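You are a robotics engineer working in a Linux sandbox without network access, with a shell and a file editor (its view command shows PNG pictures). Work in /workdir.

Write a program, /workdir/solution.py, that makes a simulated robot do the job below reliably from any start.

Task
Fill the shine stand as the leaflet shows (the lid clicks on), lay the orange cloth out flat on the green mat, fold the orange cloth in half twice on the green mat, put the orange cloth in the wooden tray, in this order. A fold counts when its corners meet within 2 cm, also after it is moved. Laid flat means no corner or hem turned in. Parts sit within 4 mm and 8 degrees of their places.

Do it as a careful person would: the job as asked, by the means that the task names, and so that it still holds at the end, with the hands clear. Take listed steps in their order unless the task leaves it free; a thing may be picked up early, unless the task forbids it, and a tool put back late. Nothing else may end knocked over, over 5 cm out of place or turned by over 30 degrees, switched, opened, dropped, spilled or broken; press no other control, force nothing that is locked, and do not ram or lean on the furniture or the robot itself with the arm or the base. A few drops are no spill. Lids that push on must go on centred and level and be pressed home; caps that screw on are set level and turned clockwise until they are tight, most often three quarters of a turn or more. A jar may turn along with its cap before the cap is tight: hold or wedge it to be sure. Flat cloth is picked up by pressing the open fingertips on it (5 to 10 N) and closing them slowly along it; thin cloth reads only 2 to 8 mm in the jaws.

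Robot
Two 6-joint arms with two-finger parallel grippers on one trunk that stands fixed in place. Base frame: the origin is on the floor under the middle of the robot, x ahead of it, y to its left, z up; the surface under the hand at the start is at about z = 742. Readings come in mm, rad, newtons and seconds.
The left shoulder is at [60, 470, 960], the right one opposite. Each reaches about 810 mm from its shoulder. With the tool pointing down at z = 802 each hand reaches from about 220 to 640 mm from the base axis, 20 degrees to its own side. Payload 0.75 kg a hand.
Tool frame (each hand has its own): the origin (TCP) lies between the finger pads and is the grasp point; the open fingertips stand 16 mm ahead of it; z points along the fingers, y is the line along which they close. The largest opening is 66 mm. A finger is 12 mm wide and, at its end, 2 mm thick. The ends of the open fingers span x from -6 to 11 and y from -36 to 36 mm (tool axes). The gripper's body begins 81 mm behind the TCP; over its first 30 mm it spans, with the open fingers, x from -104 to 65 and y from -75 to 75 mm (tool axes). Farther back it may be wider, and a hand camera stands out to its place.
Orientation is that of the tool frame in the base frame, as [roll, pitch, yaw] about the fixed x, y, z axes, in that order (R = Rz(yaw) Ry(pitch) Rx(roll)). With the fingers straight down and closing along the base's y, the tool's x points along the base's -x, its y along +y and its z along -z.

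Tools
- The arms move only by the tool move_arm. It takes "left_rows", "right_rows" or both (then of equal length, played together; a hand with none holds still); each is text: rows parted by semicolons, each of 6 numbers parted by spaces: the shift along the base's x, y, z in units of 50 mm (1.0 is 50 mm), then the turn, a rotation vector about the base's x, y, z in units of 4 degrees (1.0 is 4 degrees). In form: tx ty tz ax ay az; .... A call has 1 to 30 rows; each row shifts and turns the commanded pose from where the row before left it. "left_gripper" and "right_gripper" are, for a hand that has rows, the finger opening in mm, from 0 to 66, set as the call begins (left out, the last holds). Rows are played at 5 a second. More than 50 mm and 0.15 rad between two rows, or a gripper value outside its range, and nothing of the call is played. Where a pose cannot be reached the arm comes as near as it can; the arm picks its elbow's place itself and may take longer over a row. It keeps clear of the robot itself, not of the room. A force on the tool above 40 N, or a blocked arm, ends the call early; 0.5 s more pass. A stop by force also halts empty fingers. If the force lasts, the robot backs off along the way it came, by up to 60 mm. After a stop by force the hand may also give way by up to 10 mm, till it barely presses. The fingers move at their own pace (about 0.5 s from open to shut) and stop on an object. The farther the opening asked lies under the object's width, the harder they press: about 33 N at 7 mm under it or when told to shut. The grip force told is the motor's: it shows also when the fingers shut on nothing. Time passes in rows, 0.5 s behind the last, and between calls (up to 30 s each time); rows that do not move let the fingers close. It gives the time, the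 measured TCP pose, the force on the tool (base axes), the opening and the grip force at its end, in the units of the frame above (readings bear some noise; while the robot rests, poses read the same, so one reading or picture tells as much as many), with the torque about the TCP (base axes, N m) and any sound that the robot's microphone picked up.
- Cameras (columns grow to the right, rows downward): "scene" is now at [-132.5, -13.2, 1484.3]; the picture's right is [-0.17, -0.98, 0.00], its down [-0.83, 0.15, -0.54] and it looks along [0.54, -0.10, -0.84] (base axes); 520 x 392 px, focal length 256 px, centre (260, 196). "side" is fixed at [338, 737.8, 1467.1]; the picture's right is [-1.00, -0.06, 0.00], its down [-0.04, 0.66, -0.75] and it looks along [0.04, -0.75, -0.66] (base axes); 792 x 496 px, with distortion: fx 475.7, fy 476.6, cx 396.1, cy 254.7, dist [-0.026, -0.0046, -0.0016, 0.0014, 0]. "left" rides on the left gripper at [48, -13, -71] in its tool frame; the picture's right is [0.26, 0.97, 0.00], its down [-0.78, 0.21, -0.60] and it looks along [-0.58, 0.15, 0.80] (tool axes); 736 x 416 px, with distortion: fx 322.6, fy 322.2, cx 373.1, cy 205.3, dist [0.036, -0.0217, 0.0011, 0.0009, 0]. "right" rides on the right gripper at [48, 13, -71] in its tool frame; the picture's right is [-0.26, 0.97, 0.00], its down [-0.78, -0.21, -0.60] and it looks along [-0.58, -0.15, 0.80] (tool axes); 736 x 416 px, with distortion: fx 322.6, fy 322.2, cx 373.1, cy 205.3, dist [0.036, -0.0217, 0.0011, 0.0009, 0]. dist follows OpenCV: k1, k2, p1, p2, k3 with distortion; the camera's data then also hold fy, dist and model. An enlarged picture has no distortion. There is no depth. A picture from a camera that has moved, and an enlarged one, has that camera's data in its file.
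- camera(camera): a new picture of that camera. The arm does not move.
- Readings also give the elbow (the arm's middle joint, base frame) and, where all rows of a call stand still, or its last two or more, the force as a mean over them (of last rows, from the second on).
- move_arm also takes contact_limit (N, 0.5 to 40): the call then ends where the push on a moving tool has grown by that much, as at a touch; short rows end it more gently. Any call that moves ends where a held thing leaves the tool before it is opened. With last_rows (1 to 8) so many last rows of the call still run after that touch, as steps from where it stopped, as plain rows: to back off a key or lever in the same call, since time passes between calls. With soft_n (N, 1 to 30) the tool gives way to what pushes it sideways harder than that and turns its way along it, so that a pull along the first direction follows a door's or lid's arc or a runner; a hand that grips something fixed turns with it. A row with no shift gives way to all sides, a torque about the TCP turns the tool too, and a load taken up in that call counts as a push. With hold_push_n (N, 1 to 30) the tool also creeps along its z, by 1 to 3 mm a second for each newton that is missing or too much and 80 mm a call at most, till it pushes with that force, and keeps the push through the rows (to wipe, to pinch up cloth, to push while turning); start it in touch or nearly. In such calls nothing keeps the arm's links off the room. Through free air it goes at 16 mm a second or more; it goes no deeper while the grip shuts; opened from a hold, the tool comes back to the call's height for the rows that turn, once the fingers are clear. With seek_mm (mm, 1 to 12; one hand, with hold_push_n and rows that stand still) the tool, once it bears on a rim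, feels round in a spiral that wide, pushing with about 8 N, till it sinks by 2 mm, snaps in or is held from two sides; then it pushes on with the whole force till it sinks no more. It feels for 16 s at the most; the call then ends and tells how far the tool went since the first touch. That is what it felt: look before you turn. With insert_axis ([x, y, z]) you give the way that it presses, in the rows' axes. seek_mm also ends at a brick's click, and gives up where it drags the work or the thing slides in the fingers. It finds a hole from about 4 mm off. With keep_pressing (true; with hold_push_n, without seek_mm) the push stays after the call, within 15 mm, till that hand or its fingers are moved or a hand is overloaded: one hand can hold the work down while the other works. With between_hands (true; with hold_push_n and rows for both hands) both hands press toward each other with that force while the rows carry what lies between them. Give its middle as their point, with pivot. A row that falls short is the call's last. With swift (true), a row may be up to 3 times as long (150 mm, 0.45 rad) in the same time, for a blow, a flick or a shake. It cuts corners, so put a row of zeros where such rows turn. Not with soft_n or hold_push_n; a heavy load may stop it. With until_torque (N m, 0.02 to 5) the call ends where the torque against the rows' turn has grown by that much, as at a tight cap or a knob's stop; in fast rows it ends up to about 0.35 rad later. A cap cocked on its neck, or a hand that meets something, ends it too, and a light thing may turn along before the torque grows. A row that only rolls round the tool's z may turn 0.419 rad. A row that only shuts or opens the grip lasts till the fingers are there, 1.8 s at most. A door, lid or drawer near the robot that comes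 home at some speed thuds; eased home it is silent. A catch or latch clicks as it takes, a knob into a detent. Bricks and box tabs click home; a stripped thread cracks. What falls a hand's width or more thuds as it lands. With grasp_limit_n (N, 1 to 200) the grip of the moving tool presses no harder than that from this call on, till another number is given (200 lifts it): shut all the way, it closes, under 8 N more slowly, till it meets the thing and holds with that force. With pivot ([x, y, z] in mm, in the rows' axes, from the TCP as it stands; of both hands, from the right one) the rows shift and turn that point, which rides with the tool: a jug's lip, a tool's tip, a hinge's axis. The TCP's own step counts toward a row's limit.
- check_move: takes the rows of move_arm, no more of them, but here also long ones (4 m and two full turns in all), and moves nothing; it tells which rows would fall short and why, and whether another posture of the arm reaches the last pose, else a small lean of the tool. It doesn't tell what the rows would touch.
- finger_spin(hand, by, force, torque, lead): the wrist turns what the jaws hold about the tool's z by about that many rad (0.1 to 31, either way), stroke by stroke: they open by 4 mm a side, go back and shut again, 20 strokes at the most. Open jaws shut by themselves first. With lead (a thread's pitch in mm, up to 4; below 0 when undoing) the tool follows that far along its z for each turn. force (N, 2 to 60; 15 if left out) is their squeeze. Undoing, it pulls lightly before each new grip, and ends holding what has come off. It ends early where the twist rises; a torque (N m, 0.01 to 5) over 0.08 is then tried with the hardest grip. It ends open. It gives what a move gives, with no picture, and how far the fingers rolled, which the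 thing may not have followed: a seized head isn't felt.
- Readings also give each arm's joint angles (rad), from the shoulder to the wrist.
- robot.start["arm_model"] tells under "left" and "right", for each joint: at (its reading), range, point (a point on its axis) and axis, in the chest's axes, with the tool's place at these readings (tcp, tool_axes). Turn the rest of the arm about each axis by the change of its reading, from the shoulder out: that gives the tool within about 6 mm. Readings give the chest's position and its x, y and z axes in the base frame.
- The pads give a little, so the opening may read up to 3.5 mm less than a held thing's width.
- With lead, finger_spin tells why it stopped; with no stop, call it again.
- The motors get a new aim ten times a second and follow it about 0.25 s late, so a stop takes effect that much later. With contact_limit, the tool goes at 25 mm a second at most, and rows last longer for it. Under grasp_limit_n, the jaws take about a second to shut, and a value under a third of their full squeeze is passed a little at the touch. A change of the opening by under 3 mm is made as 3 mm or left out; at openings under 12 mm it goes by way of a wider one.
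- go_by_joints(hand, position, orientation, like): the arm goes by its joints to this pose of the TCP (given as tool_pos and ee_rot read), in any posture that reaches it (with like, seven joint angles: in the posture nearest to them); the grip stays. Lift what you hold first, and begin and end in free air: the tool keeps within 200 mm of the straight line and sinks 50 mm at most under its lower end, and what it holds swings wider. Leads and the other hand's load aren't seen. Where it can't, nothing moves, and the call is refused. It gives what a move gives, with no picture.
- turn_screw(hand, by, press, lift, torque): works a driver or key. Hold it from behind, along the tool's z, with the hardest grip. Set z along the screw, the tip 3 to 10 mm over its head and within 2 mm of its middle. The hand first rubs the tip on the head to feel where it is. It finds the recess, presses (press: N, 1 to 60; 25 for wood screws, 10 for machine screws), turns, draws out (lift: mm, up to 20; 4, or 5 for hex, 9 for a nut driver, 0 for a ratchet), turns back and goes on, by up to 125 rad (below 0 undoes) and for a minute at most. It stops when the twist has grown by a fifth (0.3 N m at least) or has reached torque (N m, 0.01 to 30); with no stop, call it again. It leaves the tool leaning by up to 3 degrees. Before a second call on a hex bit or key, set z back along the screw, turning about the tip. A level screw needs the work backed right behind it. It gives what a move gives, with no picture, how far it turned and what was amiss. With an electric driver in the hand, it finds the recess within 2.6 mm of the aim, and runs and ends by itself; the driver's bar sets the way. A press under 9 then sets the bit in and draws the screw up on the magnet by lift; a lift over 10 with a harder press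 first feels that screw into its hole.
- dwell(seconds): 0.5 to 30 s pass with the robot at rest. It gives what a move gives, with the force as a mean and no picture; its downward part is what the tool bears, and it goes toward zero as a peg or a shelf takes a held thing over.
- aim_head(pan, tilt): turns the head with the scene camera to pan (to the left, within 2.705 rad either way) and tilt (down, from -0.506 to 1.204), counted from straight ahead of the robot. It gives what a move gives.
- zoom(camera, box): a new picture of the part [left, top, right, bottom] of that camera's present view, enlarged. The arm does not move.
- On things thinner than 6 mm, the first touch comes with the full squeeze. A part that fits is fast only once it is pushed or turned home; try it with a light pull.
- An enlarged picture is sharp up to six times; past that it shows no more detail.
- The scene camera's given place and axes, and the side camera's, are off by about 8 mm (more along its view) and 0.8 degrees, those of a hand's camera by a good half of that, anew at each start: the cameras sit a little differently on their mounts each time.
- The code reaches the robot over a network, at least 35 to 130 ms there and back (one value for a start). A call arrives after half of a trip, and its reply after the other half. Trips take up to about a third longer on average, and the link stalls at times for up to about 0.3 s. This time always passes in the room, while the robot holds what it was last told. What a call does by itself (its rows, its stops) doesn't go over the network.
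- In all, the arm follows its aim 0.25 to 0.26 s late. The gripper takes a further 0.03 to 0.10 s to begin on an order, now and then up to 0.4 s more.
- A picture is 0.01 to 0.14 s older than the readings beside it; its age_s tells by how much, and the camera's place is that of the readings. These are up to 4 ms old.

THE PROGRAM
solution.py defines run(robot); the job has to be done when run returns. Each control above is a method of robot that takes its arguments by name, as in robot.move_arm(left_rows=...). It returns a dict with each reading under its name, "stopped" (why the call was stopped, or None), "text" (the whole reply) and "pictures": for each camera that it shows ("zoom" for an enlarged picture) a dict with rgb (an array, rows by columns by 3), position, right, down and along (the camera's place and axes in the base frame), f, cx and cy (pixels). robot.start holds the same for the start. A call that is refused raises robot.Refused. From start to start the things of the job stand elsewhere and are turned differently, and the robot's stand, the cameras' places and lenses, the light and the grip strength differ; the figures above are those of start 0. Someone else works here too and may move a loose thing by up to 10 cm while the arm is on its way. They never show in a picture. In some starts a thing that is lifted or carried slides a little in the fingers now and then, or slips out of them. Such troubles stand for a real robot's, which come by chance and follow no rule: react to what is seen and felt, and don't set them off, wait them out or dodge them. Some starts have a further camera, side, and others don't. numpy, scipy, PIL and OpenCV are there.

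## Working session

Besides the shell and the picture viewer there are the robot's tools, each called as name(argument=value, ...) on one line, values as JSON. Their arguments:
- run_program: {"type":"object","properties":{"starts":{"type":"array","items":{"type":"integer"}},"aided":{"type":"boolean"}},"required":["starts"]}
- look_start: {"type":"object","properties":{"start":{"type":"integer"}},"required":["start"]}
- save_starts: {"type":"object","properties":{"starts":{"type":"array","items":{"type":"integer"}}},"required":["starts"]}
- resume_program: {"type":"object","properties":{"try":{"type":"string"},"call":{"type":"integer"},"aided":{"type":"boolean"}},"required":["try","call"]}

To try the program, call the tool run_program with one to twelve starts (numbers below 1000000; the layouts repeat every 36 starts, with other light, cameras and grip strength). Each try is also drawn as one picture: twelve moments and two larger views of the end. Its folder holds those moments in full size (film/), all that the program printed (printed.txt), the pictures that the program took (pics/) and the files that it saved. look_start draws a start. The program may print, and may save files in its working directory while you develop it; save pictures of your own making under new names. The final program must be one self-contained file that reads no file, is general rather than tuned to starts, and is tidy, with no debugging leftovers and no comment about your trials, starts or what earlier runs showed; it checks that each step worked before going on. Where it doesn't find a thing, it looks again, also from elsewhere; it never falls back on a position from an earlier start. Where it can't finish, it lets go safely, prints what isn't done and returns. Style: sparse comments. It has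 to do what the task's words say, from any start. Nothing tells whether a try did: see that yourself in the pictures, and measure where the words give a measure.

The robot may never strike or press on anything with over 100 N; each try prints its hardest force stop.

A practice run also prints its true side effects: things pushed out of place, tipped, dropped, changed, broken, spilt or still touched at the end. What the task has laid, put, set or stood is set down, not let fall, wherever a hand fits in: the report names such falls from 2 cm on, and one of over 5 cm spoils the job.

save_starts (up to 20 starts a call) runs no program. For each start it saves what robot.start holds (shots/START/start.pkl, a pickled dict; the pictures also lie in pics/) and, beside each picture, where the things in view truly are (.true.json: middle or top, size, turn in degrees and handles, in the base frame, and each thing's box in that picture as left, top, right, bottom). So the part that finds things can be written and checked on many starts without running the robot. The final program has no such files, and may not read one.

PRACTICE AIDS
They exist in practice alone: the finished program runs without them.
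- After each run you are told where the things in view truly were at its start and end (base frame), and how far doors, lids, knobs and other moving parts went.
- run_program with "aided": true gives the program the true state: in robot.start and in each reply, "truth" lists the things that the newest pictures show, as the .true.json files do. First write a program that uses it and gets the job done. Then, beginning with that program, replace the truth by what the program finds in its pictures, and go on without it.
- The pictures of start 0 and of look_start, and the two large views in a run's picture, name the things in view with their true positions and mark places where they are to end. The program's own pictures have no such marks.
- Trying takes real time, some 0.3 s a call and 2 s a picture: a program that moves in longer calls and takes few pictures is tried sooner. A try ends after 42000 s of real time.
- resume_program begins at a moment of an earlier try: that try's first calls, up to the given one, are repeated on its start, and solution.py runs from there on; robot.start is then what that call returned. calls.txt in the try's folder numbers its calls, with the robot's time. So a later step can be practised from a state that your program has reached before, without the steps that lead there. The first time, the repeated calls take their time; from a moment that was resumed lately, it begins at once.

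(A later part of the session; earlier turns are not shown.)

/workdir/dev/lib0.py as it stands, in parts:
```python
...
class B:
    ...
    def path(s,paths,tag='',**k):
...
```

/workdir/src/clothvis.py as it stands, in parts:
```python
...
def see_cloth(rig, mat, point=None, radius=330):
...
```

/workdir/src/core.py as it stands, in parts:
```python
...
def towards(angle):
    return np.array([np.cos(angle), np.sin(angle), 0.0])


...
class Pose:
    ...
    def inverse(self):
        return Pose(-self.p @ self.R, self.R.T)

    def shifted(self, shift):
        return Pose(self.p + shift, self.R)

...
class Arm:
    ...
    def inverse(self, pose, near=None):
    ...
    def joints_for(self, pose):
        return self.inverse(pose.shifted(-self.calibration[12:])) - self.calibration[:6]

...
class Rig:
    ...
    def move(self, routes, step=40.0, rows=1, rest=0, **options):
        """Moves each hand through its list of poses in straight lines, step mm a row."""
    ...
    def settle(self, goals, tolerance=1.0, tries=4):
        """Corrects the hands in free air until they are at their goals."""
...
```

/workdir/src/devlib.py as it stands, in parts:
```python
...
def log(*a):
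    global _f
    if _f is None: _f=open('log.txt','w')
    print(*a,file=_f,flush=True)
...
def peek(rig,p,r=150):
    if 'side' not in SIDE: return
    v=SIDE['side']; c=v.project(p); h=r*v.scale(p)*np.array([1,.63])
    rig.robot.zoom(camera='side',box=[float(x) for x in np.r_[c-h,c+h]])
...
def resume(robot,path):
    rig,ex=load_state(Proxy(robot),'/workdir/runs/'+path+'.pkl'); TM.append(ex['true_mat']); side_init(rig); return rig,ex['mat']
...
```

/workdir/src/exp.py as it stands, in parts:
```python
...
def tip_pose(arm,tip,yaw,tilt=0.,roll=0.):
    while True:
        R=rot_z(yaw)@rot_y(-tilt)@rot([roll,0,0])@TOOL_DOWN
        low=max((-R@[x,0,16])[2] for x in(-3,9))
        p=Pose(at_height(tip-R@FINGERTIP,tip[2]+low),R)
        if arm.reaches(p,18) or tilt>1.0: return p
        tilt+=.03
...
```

```bash
cd /workdir && cat src/devlib.py src/exp.py solution.py; cat dev/show.sh dev/mont.py
```

```text
import os,pickle,time,sys
from core import *
np.set_printoptions(precision=1,suppress=True,linewidth=190)
class Proxy:
    "records every call, for offline work"
    def __init__(s,robot): s._r=robot; s.start=robot.start; s.Refused=robot.Refused; s.calls=[]; s.truth={t['name']:t for t in robot.start.get('truth',[])}
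    def __getattr__(s,n):
        f=getattr(s._r,n)
        def g(**k):
            r=f(**k); s.calls.append((n,k,r))
            if r.get('pictures'): s.truth.update({t['name']:t for t in r.get('truth',[])})
            if r['stopped']: log('STOPPED',len(s.calls),r['stopped'])
            for key in r:
                if 'sound' in key or 'hear' in key: log('SOUND',len(s.calls),key,r[key])
            return r
        return g
_f=None
def log(*a):
    global _f
    if _f is None: _f=open('log.txt','w')
    print(*a,file=_f,flush=True)
def save_state(rig,name,**extra):
    r=rig.robot; rig.robot=None
    pickle.dump((rig,extra),open(name+'.pkl','wb')); rig.robot=r; log('state',name,'at call',len(r.calls))
def load_state(robot,path):
    rig,extra=pickle.load(open(path,'rb')); rig.robot=robot; return rig,extra
def cloth_truth(rig,mat,tag=''):
    v=rig.head_view(mat.p-[25,0,0],310); t=rig.robot.truth['orange cloth']; c=np.array(t['own_corners'])
    log(tag,len(rig.robot.calls),'cloth',(c-at_height(mat.p,0)).astype(int).tolist(),t['lies_open'],t['top_z'],'sides',norm(c-np.roll(c,-1,0)))
    return c
def peek(rig,p,r=150):
    if 'side' not in SIDE: return
    v=SIDE['side']; c=v.project(p); h=r*v.scale(p)*np.array([1,.63])
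    rig.robot.zoom(camera='side',box=[float(x) for x in np.r_[c-h,c+h]])
SIDE={}
def side_init(rig):
    try: SIDE['side']=View(rig.robot.camera(camera='side')['pictures']['side'])
    except Exception as e: log('no side',e)
S6=[1,1,1,57,57,57]
def st(rig,tag,*arms):
    log(tag,len(rig.robot.calls),*[(a.side[0],a.aim.twist_to(a.pose)[:3].round(1).tolist(),'F',a.force.round(1).tolist(),'o',a.opening) for a in arms or rig.arms])
def begin(robot):
    from calib import find_mat,calibrate_hands
    robot=Proxy(robot); rig=Rig(robot)
    for arm in rig.arms: rig.jump(arm,arm.home)
    mat=find_mat(rig); tm=np.array(robot.truth['green mat']['top'])
    calibrate_hands(rig,mat); rig.park(); save_state(rig,'cal',mat=mat,true_mat=tm); side_init(rig); TM.append(tm)
    return rig,mat
TM=[]
def resume(robot,path):
    rig,ex=load_state(Proxy(robot),'/workdir/runs/'+path+'.pkl'); TM.append(ex['true_mat']); side_init(rig); return rig,ex['mat']
def checkpoint(rig,mat,name): save_state(rig,name,mat=mat,true_mat=TM[0])
def start_no(): return int(os.getcwd().split('start')[-1].split('_')[0])
def ctruth(rig,tag=''):
    t=rig.robot.truth.get('orange cloth')
    if not t or not TM: return
    c=np.array(t['own_corners'])-TM[0]
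    log(tag,len(rig.robot.calls),'TRUE',c.astype(int).tolist(),t['lies_open'],t['top_z'],'sides',norm(c-np.roll(c,-1,0)))
    return c
from devlib import *
from calib import *
from clothvis import *
from clear import *
rad=np.radians
def tip_pose(arm,tip,yaw,tilt=0.,roll=0.):
    while True:
        R=rot_z(yaw)@rot_y(-tilt)@rot([roll,0,0])@TOOL_DOWN
        low=max((-R@[x,0,16])[2] for x in(-3,9))
        p=Pose(at_height(tip-R@FINGERTIP,tip[2]+low),R)
        if arm.reaches(p,18) or tilt>1.0: return p
        tilt+=.03
def air_pose(arm,tip,yaw,lean=0.):
    p=arm.easy_tool(tip+UP*16,yaw,lean); return Pose(tip-p.R@FINGERTIP,p.R)
def pinch(rig,g,opening,force=5,look=False):
    rig.move({a:[g[a].shifted(UP*110),g[a].shifted(UP*18)] for a in g},grip=opening)
    rig.settle({a:g[a].shifted(UP*14) for a in g},1.5,3)
    rig.move({a:[g[a]] for a in g},step=5,free=False)
    rig.move({a:[g[a]] for a in g},rows=2,push=-UP*force); st(rig,'press',*g)
    rig.move({a:[g[a]] for a in g},rows=6,push=-UP*force,grip=0,grasp_limit_n=30); st(rig,'closed',*g)
def flatten(rig,mat):
    L,R=rig.arms
    s=see_cloth(rig,mat); ctruth(rig,'start'); log([(mat.local(c.p)[:2].round().tolist(),int(np.degrees(c.angle)),round(c.bluntness,1)) for c in s.corners])
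    cs=sorted([c for c in s.corners if c.angle<2 and c.bluntness<5],key=lambda c:c.p[0])
    pairs=[(a,b) for a in cs for b in cs if 230<(b.index-a.index)%len(s.edge)<340]
    a,b=min(pairs,key=lambda p:p[0].p[0]+p[1].p[0]-(p[0].p[1]-p[1].p[1]))
    g={arm:tip_pose(arm,c.p+towards(c.inward)*24+UP*1.5,c.inward) for arm,c in((L,a),(R,b))}
    pinch(rig,g,30)
    y=np.clip(-135-mat.p[1],-10,55); near=-190; far=near+300
    def pair(x,z,w=262): return {a:air_pose(a,mat.apply([x,y+s*w/2,z]),-s*rad(45)) for a,s in((L,1),(R,-1))}
    def route(*ps): return {a:[p[a] for p in ps] for a in rig.arms}
    rig.move({a:[g[a].shifted(UP*40)] for a in g},step=15)
    rig.move(route(pair(-40,200),pair(20,360),pair(far+10,355)),step=30,rest=3); st(rig,'hang'); peek(rig,mat.p+[60,40,130],380);ctruth(rig,'hang')
    rig.move(route(pair(far+5,325),pair(far-40,270),pair(near+60,45),pair(near+16,6)),step=20); st(rig,'laid'); peek(rig,mat.p,300); ctruth(rig,'laid')
    rig.move(route(pair(near+16,6)),grip=30,rows=2)
    rig.move(route(pair(near+10,100,280)),step=20); rig.park()
    s=see_cloth(rig,mat); ctruth(rig,'flat'); log([mat.local(c.p)[:2].round().tolist() for c in s.extremes()],s.area/9e4)
    return s
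def fold1(rig,mat,s,v):
    L,R=rig.arms; nl,nr,fr,fl=s.extremes(); box,_=s.box(); ex=box.R[:,0]; ey=box.R[:,1]
    g={};routes={}
    for arm,c,t,sg in((L,nl,fl,1),(R,nr,fr,-1)):
        y0=box.yaw-sg*rad(v['y0']); y1=box.yaw-sg*rad(v['y1'])
        a=c.p+ex*v['ix']-sg*ey*v['iy']; b=t.p-ex*(v['ix']-v['over'])-sg*ey*v['iy']
        g[arm]=tip_pose(arm,a+UP*1.5,y0,rad(v.get('t0',0)))
        routes[arm]=[air_pose(arm,a+(b-a)*f+UP*z,y0+(y1-y0)*f) for f,z in((.06,35),(.25,95),(.5,125),(.75,95),(.95,35),(1,10))]
    pinch(rig,g,v['o']); peek(rig,g[L].p,70)
    rig.move({a:r[:3] for a,r in routes.items()},step=20); st(rig,'mid'); peek(rig,s.centre+UP*60,250)
    rig.move({a:r[3:] for a,r in routes.items()},step=20); st(rig,'over'); peek(rig,L.aim.p,90); ctruth(rig,'over')
    rig.move({a:[a.aim] for a in g},grip=30,rows=2)
    rig.move({a:[a.aim.shifted(UP*90)] for a in g},step=20); rig.park()
    s=see_cloth(rig,mat,s.centre+ex*75,220); ctruth(rig,'fold1')
    return s
import sys; sys.path.insert(0,'/workdir/src')
from exp import *
V={0:dict(y0=45,y1=135,ix=16,iy=16,o=28,over=0),1:dict(y0=45,y1=45,ix=16,iy=16,o=28,over=0),2:dict(y0=90,y1=90,ix=9,iy=10,o=30,over=0),
   3:dict(y0=90,y1=90,ix=18,iy=10,o=28,over=0),14:dict(y0=45,y1=100,ix=11,iy=11,o=22,over=0),6:dict(y0=135,y1=135,ix=11,iy=11,o=36,over=0)}
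def run(robot):
    rig,mat=begin(robot)
    s=flatten(rig,mat); checkpoint(rig,mat,'flat')
    fold1(rig,mat,s,V[start_no()]); checkpoint(rig,mat,'fold1')
#!/bin/bash
# show.sh RUN COLS WIDTH [from] [to]
cd /workdir/runs/$1/pics; python3 /workdir/dev/mont.py $2 $3 $(ls *.png | awk -F_ -v a=${4:-1} -v b=${5:-9999} '$1+0>=a && $1+0<=b' | sort -n)
import sys,glob,numpy as np,cv2
def mont(ims,out,cols=3,w=None,labels=None):
    w=w or max(i.shape[1] for i in ims)
    ims=[cv2.resize(i,(w,int(i.shape[0]*w/i.shape[1])),interpolation=cv2.INTER_AREA) for i in ims]
    h=max(i.shape[0] for i in ims); rows=-(-len(ims)//cols)
    o=np.zeros((rows*h,cols*w,3),np.uint8)
    for k,i in enumerate(ims):
        if i.ndim==2: i=np.dstack([i]*3)
        i=np.ascontiguousarray(i)
        if labels: cv2.putText(i,str(labels[k]),(4,14),0,.5,(0,0,0),3);cv2.putText(i,str(labels[k]),(4,14),0,.5,(255,255,255),1)
        o[k//cols*h:k//cols*h+i.shape[0],k%cols*w:(k%cols+1)*w]=i
    cv2.imwrite(out,o[...,::-1])
if __name__=='__main__':
    fs=sys.argv[3:]
    mont([cv2.imread(f)[...,::-1] for f in fs],'/workdir/tmp/v.png',int(sys.argv[1]),int(sys.argv[2]),[f.split('runs/')[-1].replace('/pics','').replace('_start','s')[:-4] for f in fs])
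```

```bash
cd /workdir && for s in 0 14 1; do echo == $s; cut -c1-260 runs/008_start$s/log.txt | head -14; ls runs/008_start$s/pics | grep png | tr '\n' ' '; done; cat runs/008_start0/calls.txt | sed -n 28,45p | cut -c1-250
```

```text
== 0
left 6 [0.1 0.2 0.1 0.2 0.1 0.2] [-0.3 -0.2  0.1 -0.1 -1.   1.  -0.6 -0.2  1.  -0.1  1.3  1.2  0.4 -0.4 -0.1] 61 0.26
right 7 [0.1 0.2 0.1 0.1 0.2 0.1 0.1] [-0.2 -0.3 -0.4  0.7  0.2 -1.1 -0.7 -1.  -0.5 -0.5  0.2 -0.6  1.4 -0.4 -0.7] 64 0.17
state cal at call 31
start 33 TRUE [[138, 58, 3], [141, -100, 1], [-81, -111, 1], [-99, 155, 1]] 0.52 783.0 sides [158.  222.3 266.6 256.1]
[([140.0, 58.0], 89, np.float64(1.6)), ([-99.0, 154.0], 88, np.float64(1.3)), ([-81.0, -111.0], 86, np.float64(2.3)), ([137.0, -101.0], 105, np.float64(2.7))]
press 39 ('l', [6.7, 4.5, -0.1], 'F', [-1.4, 9.9, 10.9], 'o', 30.0) ('r', [5.0, -7.1, -0.3], 'F', [3.9, -4.4, 12.6], 'o', 30.0)
closed 40 ('l', [5.4, 4.7, 0.4], 'F', [-3.6, 11.4, 9.6], 'o', 0.8) ('r', [4.9, -7.3, -0.3], 'F', [3.2, -5.0, 12.5], 'o', 2.7)
hang 42 ('l', [-0.4, 1.0, 2.9], 'F', [-7.1, 5.2, -2.0], 'o', 0.4) ('r', [3.4, -1.1, -0.2], 'F', [1.4, 1.0, 2.2], 'o', 2.3)
hang 43 TRUE [[96, 23, 2], [91, -175, 9], [116, -147, 364], [92, -159, 67]] 0.19 1106.0 sides [198.2 357.  298.2 193.3]
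laid 44 ('l', [-7.2, -7.5, 0.6], 'F', [4.9, -6.6, -2.7], 'o', 0.4) ('r', [-1.2, 5.6, 3.1], 'F', [1.6, 0.4, 4.3], 'o', 1.6)
laid 45 TRUE [[65, 15, 2], [87, -207, 1], [-177, -138, 22], [31, -194, 1]] 0.41 790.0 sides [223.1 273.7 216.4 211.7]
flat 49 TRUE [[65, 15, 2], [87, -207, 1], [-188, -145, 8], [32, -194, 1]] 0.42 791.0 sides [223.1 282.  225.5 211.6]
[[-180.0, -149.0], [5.0, -212.0], [179.0, -158.0], [65.0, 15.0]] 0.4579058420013973
state flat at call 49
000_left.png 000_right.png 000_scene.png 000_side.png 006_scene.png 007_zoom.png 009_left.png 010_right.png 013_left.png 014_right.png 016_left.png 017_right.png 020_left.png 021_right.png 023_left.png 024_right.png 027_left.png 028_right.png 031_left.png 032_right.png 034_left.png 035_right.png 038_side.png 039_zoom.png 052_zoom.png 055_zoom.png 060_zoom.png 070_zoom.png 072_zoom.png 074_zoom.png 080_zoom.png == 14
left 7 [0.2 0.2 0.3 0.4 0.2 0.2 0.2] [-0.4 -0.4 -0.6  1.4 -1.4  0.5 -0.9  1.   3.1  0.  -0.9  0.9 -1.1  0.8 -0.4] 56 0.19
right 6 [0.3 0.2 0.3 0.2 0.2 0.3] [ 0.5  0.3  0.7 -1.2 -0.3 -1.3 -0.7 -0.2  2.8 -0.7  0.3  0.1 -0.5  0.7  0.4] 57 0.48
state cal at call 28
start 30 TRUE [[157, 45, 2], [199, -108, 1], [-13, -178, 1], [-114, 71, 1]] 0.53 783.0 sides [158.7 223.3 268.7 272.2]
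[([157.0, 44.0], 82, np.float64(2.4)), ([-114.0, 70.0], 86, np.float64(1.1)), ([-14.0, -177.0], 87, np.float64(2.5)), ([191.0, -112.0], 131, np.float64(6.3))]
press 35 ('l', [0.2, 0.6, -0.8], 'F', [-3.8, 6.4, 8.0], 'o', 29.9) ('r', [-0.2, -0.5, -1.1], 'F', [2.0, 1.6, 5.8], 'o', 29.9)
closed 36 ('l', [0.7, 0.7, -0.8], 'F', [-0.1, -0.4, 9.3], 'o', 0.0) ('r', [-0.1, -0.8, -1.2], 'F', [1.3, 1.3, 8.3], 'o', 2.9)
hang 38 ('l', [1.4, 1.1, -2.9], 'F', [-3.3, 3.0, -0.4], 'o', 0.0) ('r', [-2.0, -0.8, 3.4], 'F', [-0.4, 0.0, 0.9], 'o', 2.6)
hang 39 TRUE [[93, -11, 4], [90, -172, 40], [97, -156, 360], [71, -99, 100]] 0.14 1108.0 sides [165.  320.5 267.4 132.1]
laid 40 ('l', [1.8, -2.5, 2.8], 'F', [0.1, -0.5, 0.6], 'o', 0.0) ('r', [1.3, 0.1, 1.2], 'F', [1.7, 0.7, 1.8], 'o', 2.6)
laid 41 TRUE [[52, -10, 2], [76, -190, 1], [-190, -155, 16], [16, -136, 1]] 0.39 783.0 sides [181.6 268.7 207.4 131. ]
flat 45 TRUE [[52, -10, 2], [75, -190, 1], [-193, -145, 7], [16, -136, 1]] 0.38 779.0 sides [181.5 271.8 209.3 131. ]
[[-188.0, -147.0], [-4.0, -216.0], [177.0, -146.0], [52.0, -10.0]] 0.43106263595844696
state flat at call 45
000_left.png 000_right.png 000_scene.png 000_side.png 006_scene.png 007_zoom.png 009_left.png 010_right.png 013_left.png 014_right.png 016_left.png 017_right.png 020_left.png 021_right.png 023_left.png 025_right.png 027_left.png 028_right.png 031_left.png 032_right.png 034_side.png 035_zoom.png 047_zoom.png 050_zoom.png 055_zoom.png 065_zoom.png 067_zoom.png 069_zoom.png 075_zoom.png == 1
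left 7 [0.1 0.2 0.1 0.3 0.2 0.1 0.1] [ 0.4 -0.3  0.7 -0.5  0.7  0.8  1.4  0.  -1.2 -0.3  0.6  0.9 -1.9  0.5  0. ] 63 0.28
right 7 [0.2 0.1 0.1 0.1 0.2 0.1 0.2] [ 0.  -0.   0.4 -0.1 -0.6  0.7  1.   0.8 -0.8  0.9  0.1 -1.3 -2.7  0.6  0.3] 63 0.37
state cal at call 28
start 30 TRUE [[100, 143, 2], [162, -2, 1], [-28, -99, 1], [-165, 129, 1]] 0.52 783.0 sides [157.7 213.3 266.  265.4]
[([100.0, 143.0], 83, np.float64(2.7)), ([-166.0, 129.0], 88, np.float64(1.6)), ([-28.0, -99.0], 85, np.float64(2.2)), ([124.0, -42.0], 123, np.float64(1.8)), ([161.0, -3.0], 130, np.float64(7.1))]
press 36 ('l', [4.6, 4.8, 0.6], 'F', [1.2, 8.1, 14.3], 'o', 29.9) ('r', [7.4, -3.2, 3.1], 'F', [0.5, -8.5, 13.4], 'o', 29.9)
closed 37 ('l', [3.9, 4.7, 0.5], 'F', [1.0, 5.3, 15.6], 'o', 4.0) ('r', [6.6, -3.8, 1.9], 'F', [1.2, -7.7, 12.5], 'o', 0.0)
STOPPED 38 stopped in row 3 (left hand): the held thing left the tool; the commanded pose is now the measured one
hang 39 ('l', [5.4, -4.0, 9.5], 'F', [-5.0, 3.8, -1.6], 'o', 0.0) ('r', [4.8, 2.2, 6.9], 'F', [0.9, 1.0, 1.6], 'o', 0.0)
hang 40 TRUE [[97, 146, 2], [162, -2, 1], [-34, -102, 1], [-169, 136, 1]] 0.54 783.0 sides [161.6 220.  273.6 266.2]
laid 41 ('l', [-4.0, -10.6, 12.6], 'F', [1.2, 0.0, 1.1], 'o', 0.0) ('r', [2.1, 6.7, 8.4], 'F', [1.5, 0.9, 2.6], 'o', 0.0)
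laid 42 TRUE [[97, 146, 2], [162, -2, 1], [-34, -102, 1], [-169, 136, 1]] 0.54 783.0 sides [161.6 220.  273.6 266.2]
flat 46 TRUE [[97, 146, 2], [162, -2, 1], [-34, -102, 1], [-169, 136, 1]] 0.54 783.0 sides [161.6 220.  273.6 266.2]
[[-168.0, 137.0], [-122.0, -35.0], [160.0, -3.0], [152.0, 118.0]] 0.611998817142439
000_left.png 000_right.png 000_scene.png 000_side.png 006_scene.png 007_zoom.png 009_left.png 010_right.png 013_left.png 014_right.png 016_left.png 017_right.png 020_left.png 021_right.png 023_left.png 024_right.png 027_left.png 028_right.png 031_left.png 032_right.png 034_side.png 035_zoom.png 049_zoom.png 052_zoom.png 057_zoom.png 067_zoom.png 069_zoom.png 072_zoom.png 077_zoom.png 28 37.2 s move_arm
29 37.3 s camera
30 37.7 s camera
31 41.2 s move_arm
32 41.3 s camera
33 41.4 s zoom
34 45.3 s move_arm
35 46.3 s move_arm
36 47.3 s move_arm
37 48.3 s move_arm
38 49.5 s move_arm
39 50.5 s move_arm
40 57.1 s move_arm
41 58.4 s move_arm
42 62.8 s move_arm
43 63.0 s zoom
44 68.5 s move_arm
45 68.6 s zoom
```

```bash
cd /workdir && python3 -c "
import sys; sys.path.insert(0,'src')
from exp import *
for s in (0,1,2,3,6,14):
    rig,ex=pickle.load(open(f'runs/008_start{s}/cal.pkl','rb'))
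    for a in rig.arms: print(s,a.side,(a.lead*1000).round(0).tolist())
"; sed -n 1,40p runs/008_start0/printed.txt | cut -c1-300; ls runs/008_start0 runs/008_start0/film
```

```text
0 left [[-6.0, -27.0, -18.0, 0.0, -8.0, -6.0], [5.0, -11.0, -2.0, 3.0, 4.0, 5.0]]
0 right [[-8.0, -23.0, -14.0, -2.0, -1.0, -4.0], [3.0, -8.0, -1.0, 3.0, -1.0, 5.0]]
1 left [[-6.0, -27.0, -18.0, -2.0, -4.0, -5.0], [4.0, -4.0, -1.0, 1.0, 3.0, 4.0]]
1 right [[-4.0, -24.0, -15.0, -2.0, -4.0, -7.0], [3.0, -6.0, -1.0, 1.0, 0.0, 5.0]]
2 left [[-5.0, -23.0, -21.0, -3.0, -7.0, -8.0], [5.0, -8.0, -1.0, 2.0, 4.0, 8.0]]
2 right [[-9.0, -27.0, -17.0, -5.0, -2.0, -4.0], [6.0, -6.0, 0.0, 3.0, 2.0, 6.0]]
3 left [[-7.0, -23.0, -24.0, 0.0, -4.0, -10.0], [3.0, -5.0, -7.0, 2.0, 7.0, 4.0]]
3 right [[-4.0, -25.0, -15.0, 0.0, -7.0, -9.0], [2.0, -5.0, -2.0, 4.0, -1.0, 6.0]]
6 left [[-4.0, -29.0, -16.0, -1.0, -9.0, -10.0], [4.0, -8.0, 1.0, 5.0, 2.0, 6.0]]
6 right [[-8.0, -25.0, -15.0, -1.0, -7.0, -7.0], [3.0, -7.0, -0.0, 6.0, 3.0, 5.0]]
14 left [[-2.0, -24.0, -17.0, -4.0, -2.0, -3.0], [6.0, -6.0, -4.0, -0.0, 0.0, 10.0]]
14 right [[-2.0, -25.0, -17.0, -6.0, -7.0, -2.0], [4.0, -6.0, 0.0, -0.0, 2.0, 9.0]]
runs/008_start0:
cal.pkl
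calls.txt
film
film.png
flat.pkl
fold1.pkl
log.txt
pics
printed.txt
solution.py

runs/008_start0/film:
00_0s.png
01_6s.png
02_13s.png
03_26s.png
04_34s.png
05_46s.png
06_57s.png
07_68s.png
08_74s.png
09_86s.png
10_91s.png
11_98s.png
```

```bash
cd /workdir && cat > solution.py <<'E'
import sys; sys.path.insert(0,'/workdir/src')
from exp import *
def run(robot):
    rig,mat=resume(robot,'008_start0/cal')
    play=rig.play
    def spy(paths,**k):
        r=play(paths,**k)
        for a in paths:
            log(len(rig.robot.calls),round(rig.reply['t'],1),a.side,len(paths[a]),'q-aim',((a.joints-a.joints_for(a.aim))*1000).round(),'q-cmd',((a.joints-a.inverse(a.command))*1000).round(),'drift',a.drift,'F',a.force,'o',a.opening)
        log('   ',rig.reply['text'][:0],[k for k in rig.reply if not k.startswith(('left','right','chest'))])
        return r
    rig.play=spy
    L,R=rig.arms
    s=see_cloth(rig,mat)
    cs=sorted([c for c in s.corners if c.angle<2 and c.bluntness<5],key=lambda c:c.p[0])
    pairs=[(a,b) for a in cs for b in cs if 230<(b.index-a.index)%len(s.edge)<340]
    a,b=min(pairs,key=lambda p:p[0].p[0]+p[1].p[0]-(p[0].p[1]-p[1].p[1]))
    g={arm:tip_pose(arm,c.p+towards(c.inward)*24+UP*1.5,c.inward) for arm,c in((L,a),(R,b))}
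    for a in g: log(a.side,g[a].p,g[a].R[:,2]*57,a.joints_for(g[a])*57)
    for arms in ([L],[R],[L,R]):
        log('---')
        rig.move({a:[g[a].shifted(UP*110),g[a].shifted(UP*18)] for a in arms},grip=30)
        rig.settle({a:g[a].shifted(UP*14) for a in arms},1.5,3)
        rig.move({a:[g[a]] for a in arms},step=5,free=False)
        rig.move({a:[g[a]] for a in arms},rows=2,push=-UP*5)
        peek(rig,g[L].p,200)
        log(rig.reply['text'])
        rig.move({a:[g[a].shifted(UP*110),a.home] for a in arms})
E
```

```text
(no output)
```

resume_program(try="008_start0", call=31, aided=true)

```text
start 0: the program ran to its end; ended at 77 s after 23 calls; force stops 0; side effects: none; picture: runs/009_start0/film.png
truly, at the start (base frame, mm): small wax tin middle [300.0, 303.0, 754.0], turned -103.0 degrees; white lotion bottle middle [324.0, 372.0, 775.0], turned -62.0 degrees; red shine brush middle [318.0, 179.0, 755.0], turned 57.0 degrees; dauber middle [405.0, 330.0, 797.0], turned -90.0 degrees; blue tin lid middle [480.0, 353.0, 745.0], turned -23.0 degrees; orange cloth middle [514.0, -100.0, 753.0], its own corners [[633.0, -42.0, 745.0], [636.0, -200.0, 743.0], [414.0, -211.0, 743.0], [396.0, 55.0, 743.0]], 52% lying open; green mat top [495.0, -100.0, 742.0], turned -90.0 degrees; wooden tray top [465.0, -450.0, 745.0], turned -90.0 degrees; steel shank middle [355.0, 450.0, 762.0], turned 0.0 degrees
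truly, at the end (base frame, mm): small wax tin middle [300.0, 303.0, 754.0], turned -103.0 degrees; white lotion bottle middle [324.0, 372.0, 775.0], turned -62.0 degrees; red shine brush middle [318.0, 179.0, 755.0], turned 57.0 degrees; dauber middle [405.0, 330.0, 797.0], turned -90.0 degrees; blue tin lid middle [480.0, 353.0, 745.0], turned -23.0 degrees; orange cloth middle [514.0, -100.0, 752.0], its own corners [[633.0, -42.0, 745.0], [636.0, -200.0, 743.0], [410.0, -213.0, 743.0], [394.0, 57.0, 743.0]], 53% lying open; green mat top [495.0, -100.0, 742.0], turned -90.0 degrees; wooden tray top [465.0, -450.0, 745.0], turned -90.0 degrees; steel shank middle [355.0, 450.0, 762.0], turned 0.0 degrees; pale heel lift middle [355.0, 541.0, 763.0], turned -90.0 degrees; dark heel lift middle [355.0, 636.0, 763.0], turned -90.0 degrees; cork filler middle [460.0, 450.0, 762.0], turned 0.0 degrees; dark heel lift middle [460.0, 541.0, 763.0], turned -90.0 degrees; wooden tray middle [465.0, -450.0, 753.0], turned -90.0 degrees; pale heel lift middle [460.0, 636.0, 763.0], turned -90.0 degrees; steel toe plate middle [566.0, 538.0, 761.0], turned -90.0 degrees
```

```bash
cd /workdir && grep -v "^    \|^left_\|^right_\|^chest\|^head\|^t:" runs/009*/log.txt | cut -c1-220
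```

```text
left [422.4  26.1 759.5] [  0.   0. -57.] [ 51.   57.7  53.2   0.4  70.5 -21.7]
right [ 436.8 -186.7  759.5] [  0.   0. -57.] [ 39.1  38.5  92.2  -2.   48.4 -37.8]
---
3 45.3 left 16 q-aim [ 3. -1. -5. -0.  3. -2.] q-cmd [-2. 10. -3. -1. 11.  4.] drift [ 1.  1.  1. -1. -1. -1.] F [ 0.1 -0.7  1.4] o 30.0
4 46.3 left 2 q-aim [ 4.  2. -3. -2. -0.  4.] q-cmd [ 9. 12. -3. -4.  9. -1.] drift [-1.   1.   1.   0.1 -1.   1. ] F [ 0.6 -0.7  2.1] o 30.0
5 47.3 left 2 q-aim [-1.  3. -3.  1.  7. -2.] q-cmd [ 6. 43. -4. -2.  7.  3.] drift [-1.  -1.   1.   1.   0.3 -1. ] F [ 6.1 -8.1 -2.3] o 30.0
6 48.5 left 3 q-aim [-1. -3.  6.  0. -9. -1.] q-cmd [ 6.  8.  3. -3.  0.  3.] drift [-1.  1.  1.  1. -1. -1.] F [ 1.  -0.9  2.6] o 30.0
7 49.5 left 2 q-aim [-2. -5. 10.  0. -9. -1.] q-cmd [ 5. -3.  1. -3. -2.  3.] drift [-1.   1.   1.   1.  -0.7 -1. ] F [-2.2  2.4  8.1] o 30.0
left joints allow a turn about the tool's z of: [2.618, -3.316]
9 53.4 left 16 q-aim [  4.  11.  -9.  -0. -10.   5.] q-cmd [ 10.  27.   9.  -3. -15.   9.] drift [-1.  -1.  -1.   0.9  1.  -1. ] F [ 0.8 -0.7 -0.5] o 30.0
---
10 57.1 right 15 q-aim [ 3. -1. -5. -1.  8.  3.] q-cmd [-0.  7. -4.  1.  9.  8.] drift [ 1.  1.  1. -1. -1. -1.] F [0.4 0.8 1.7] o 30.0
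11 58.1 right 2 q-aim [ 0. -0.  3. -1. -4.  1.] q-cmd [ 8.  7.  2. -3.  0.  7.] drift [-1.   1.   1.   0.6 -1.  -1. ] F [0.7 1.8 1.6] o 30.0
12 59.3 right 3 q-aim [-0. -1.  2. -1. -0. -1.] q-cmd [ 8.  6.  2. -3.  3.  6.] drift [-1.   1.   1.   0.6 -1.  -1. ] F [-2.2 -1.4  5. ] o 30.0
13 60.3 right 2 q-aim [-2. -2.  3.  5. -1. -1.] q-cmd [ 6. -2. -2.  1.  1.  5.] drift [-1.   1.   1.   1.  -0.6 -1. ] F [-2.6 -1.8  9.3] o 30.0
right joints allow a turn about the tool's z of: [3.665, -2.269]
15 64.0 right 15 q-aim [-10.  -0.   8.   1.  -9.  -4.] q-cmd [-2. 10. 22. -1. -8. -9.] drift [-1.  -1.  -1.   0.5  1.   1. ] F [-0.9  0.  -2.4] o 30.0
---
16 67.8 left 16 q-aim [-13.  -6.  11.   2. -16.   0.] q-cmd [-16.   5.   8.  -1.  -7.   7.] drift [ 1.   1.   1.   0.9 -1.  -1. ] F [1.2 2.6 3.1] o 30.0
16 67.8 right 16 q-aim [-15.  -0.   5.  -5.   4.   3.] q-cmd [-16.   7.   6.  -7.   6.   9.] drift [ 1.   1.   1.   0.5 -1.  -1. ] F [ 2.5 -2.8  0.3] o 30.0
17 68.8 left 2 q-aim [-13.  -4.   4.  -1.   0.   2.] q-cmd [-20.   5.  19.  -1.  -8.   4.] drift [ 1.   1.  -1.  -1.   1.  -0.1] F [-4.9 12.   3.9] o 30.0
17 68.8 right 2 q-aim [-15.   3.   4.  -1.  -2.  -5.] q-cmd [-21.  10.  21.  -4.   2.   2.] drift [ 1.  1. -1.  1. -1. -1.] F [-0.6 -6.7 -0.7] o 30.0
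18 69.8 left 2 q-aim [-14.   7. -13.  -1.   7.   1.] q-cmd [-24.  14.   3.  -2.   6.   8.] drift [ 1.   1.  -1.   0.4 -0.  -1. ] F [-2.   7.6  3.4] o 30.0
18 69.8 right 2 q-aim [-17.   3.   4.  -5.   7.   9.] q-cmd [-26.  34.  23.  -8.   4.   2.] drift [ 1.  -1.  -1.   0.8  1.   1. ] F [ 0.4 -5.9 -4.7] o 30.0
19 70.9 left 2 q-aim [-14.   1.  -5.  -3.   4.   2.] q-cmd [-28.  46.  -4.  -4.   9.   9.] drift [ 1.  -1.   1.   0.4 -1.  -1. ] F [ 7.2 -3.  -2.3] o 30.0
19 70.9 right 2 q-aim [-16.   2.   4.  -0.   3.  -1.] q-cmd [-29.  35.  25.  -6.   6.   4.] drift [ 1. -1. -1.  1. -1. -1.] F [-1.4 -5.5 -3.1] o 30.0
20 72.1 left 3 q-aim [-14.  -9.   8.  -5.  -2.   0.] q-cmd [-31.   1.   7.  -6.   5.   9.] drift [ 1.   1.   1.   0.4 -1.  -1. ] F [-1.4  9.5  5.4] o 30.0
20 72.1 right 3 q-aim [-15.  -0.   1.  -4.   8.  -1.] q-cmd [-31.   8.  15. -10.  13.   4.] drift [ 1.   1.  -0.2  1.  -1.  -1. ] F [-1.7 -9.7  2.9] o 30.0
21 73.2 left 2 q-aim [-13.  -7.   9.   0.  -8.   2.] q-cmd [-31.  -7.   1.  -2.  -3.  11.] drift [ 1.   1.   1.   0.6 -0.7 -1. ] F [-2.2 11.5  9.9] o 30.0
21 73.2 right 2 q-aim [-15.  -3.   7.  -3.   0.   2.] q-cmd [-31.  -2.   4. -10.   4.   7.] drift [ 1.   1.   1.   1.  -0.6 -1. ] F [ 1.2 -5.7 10.1] o 30.0
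left joints allow a turn about the tool's z of: [2.618, -3.316]
right joints allow a turn about the tool's z of: [3.665, -2.269]
23 77.1 left 16 q-aim [ -7. -11.   8.   1.   5.  -9.] q-cmd [ 1.  9. 20. -1. -3. -1.] drift [-1.  -1.  -1.   0.5  1.  -1. ] F [-0.5  0.4 -2.7] o 30.0
23 77.1 right 16 q-aim [-14.  -2.   8.   4. -18. -15.] q-cmd [ -9.  10.  31.  -0. -18. -18.] drift [-1.  -1.  -1.   0.5  1.   1. ] F [-0.5 -0.1 -2.2] o 30.0
```

```bash
cd /workdir && ls runs/009_start0/pics | grep png; f=$(ls runs/009_start0/pics/*zoom.png | tail -1); python3 dev/mont.py 2 790 $f runs/009_start0/film/10*.png
```

```text
039_side.png
040_zoom.png
047_zoom.png
055_zoom.png
065_zoom.png
```

View /workdir/tmp/v.png

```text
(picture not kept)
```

```bash
cd /workdir && python3 -c "
import cv2,glob
a=cv2.imread(glob.glob('runs/009_start0/film/10*.png')[0]);print(a.shape)
b=cv2.imread('runs/009_start0/pics/039_side.png'); c=cv2.imread('start0/pics/000_side.png')
h,w=a.shape[:2]
a=cv2.resize(a[int(h*.33):int(h*.63),int(w*.36):int(w*.68)],(700,496),interpolation=cv2.INTER_CUBIC)
cv2.imwrite('tmp/v.png',cv2.hconcat([a,c]))"
```

```text
(400, 640, 3)
```

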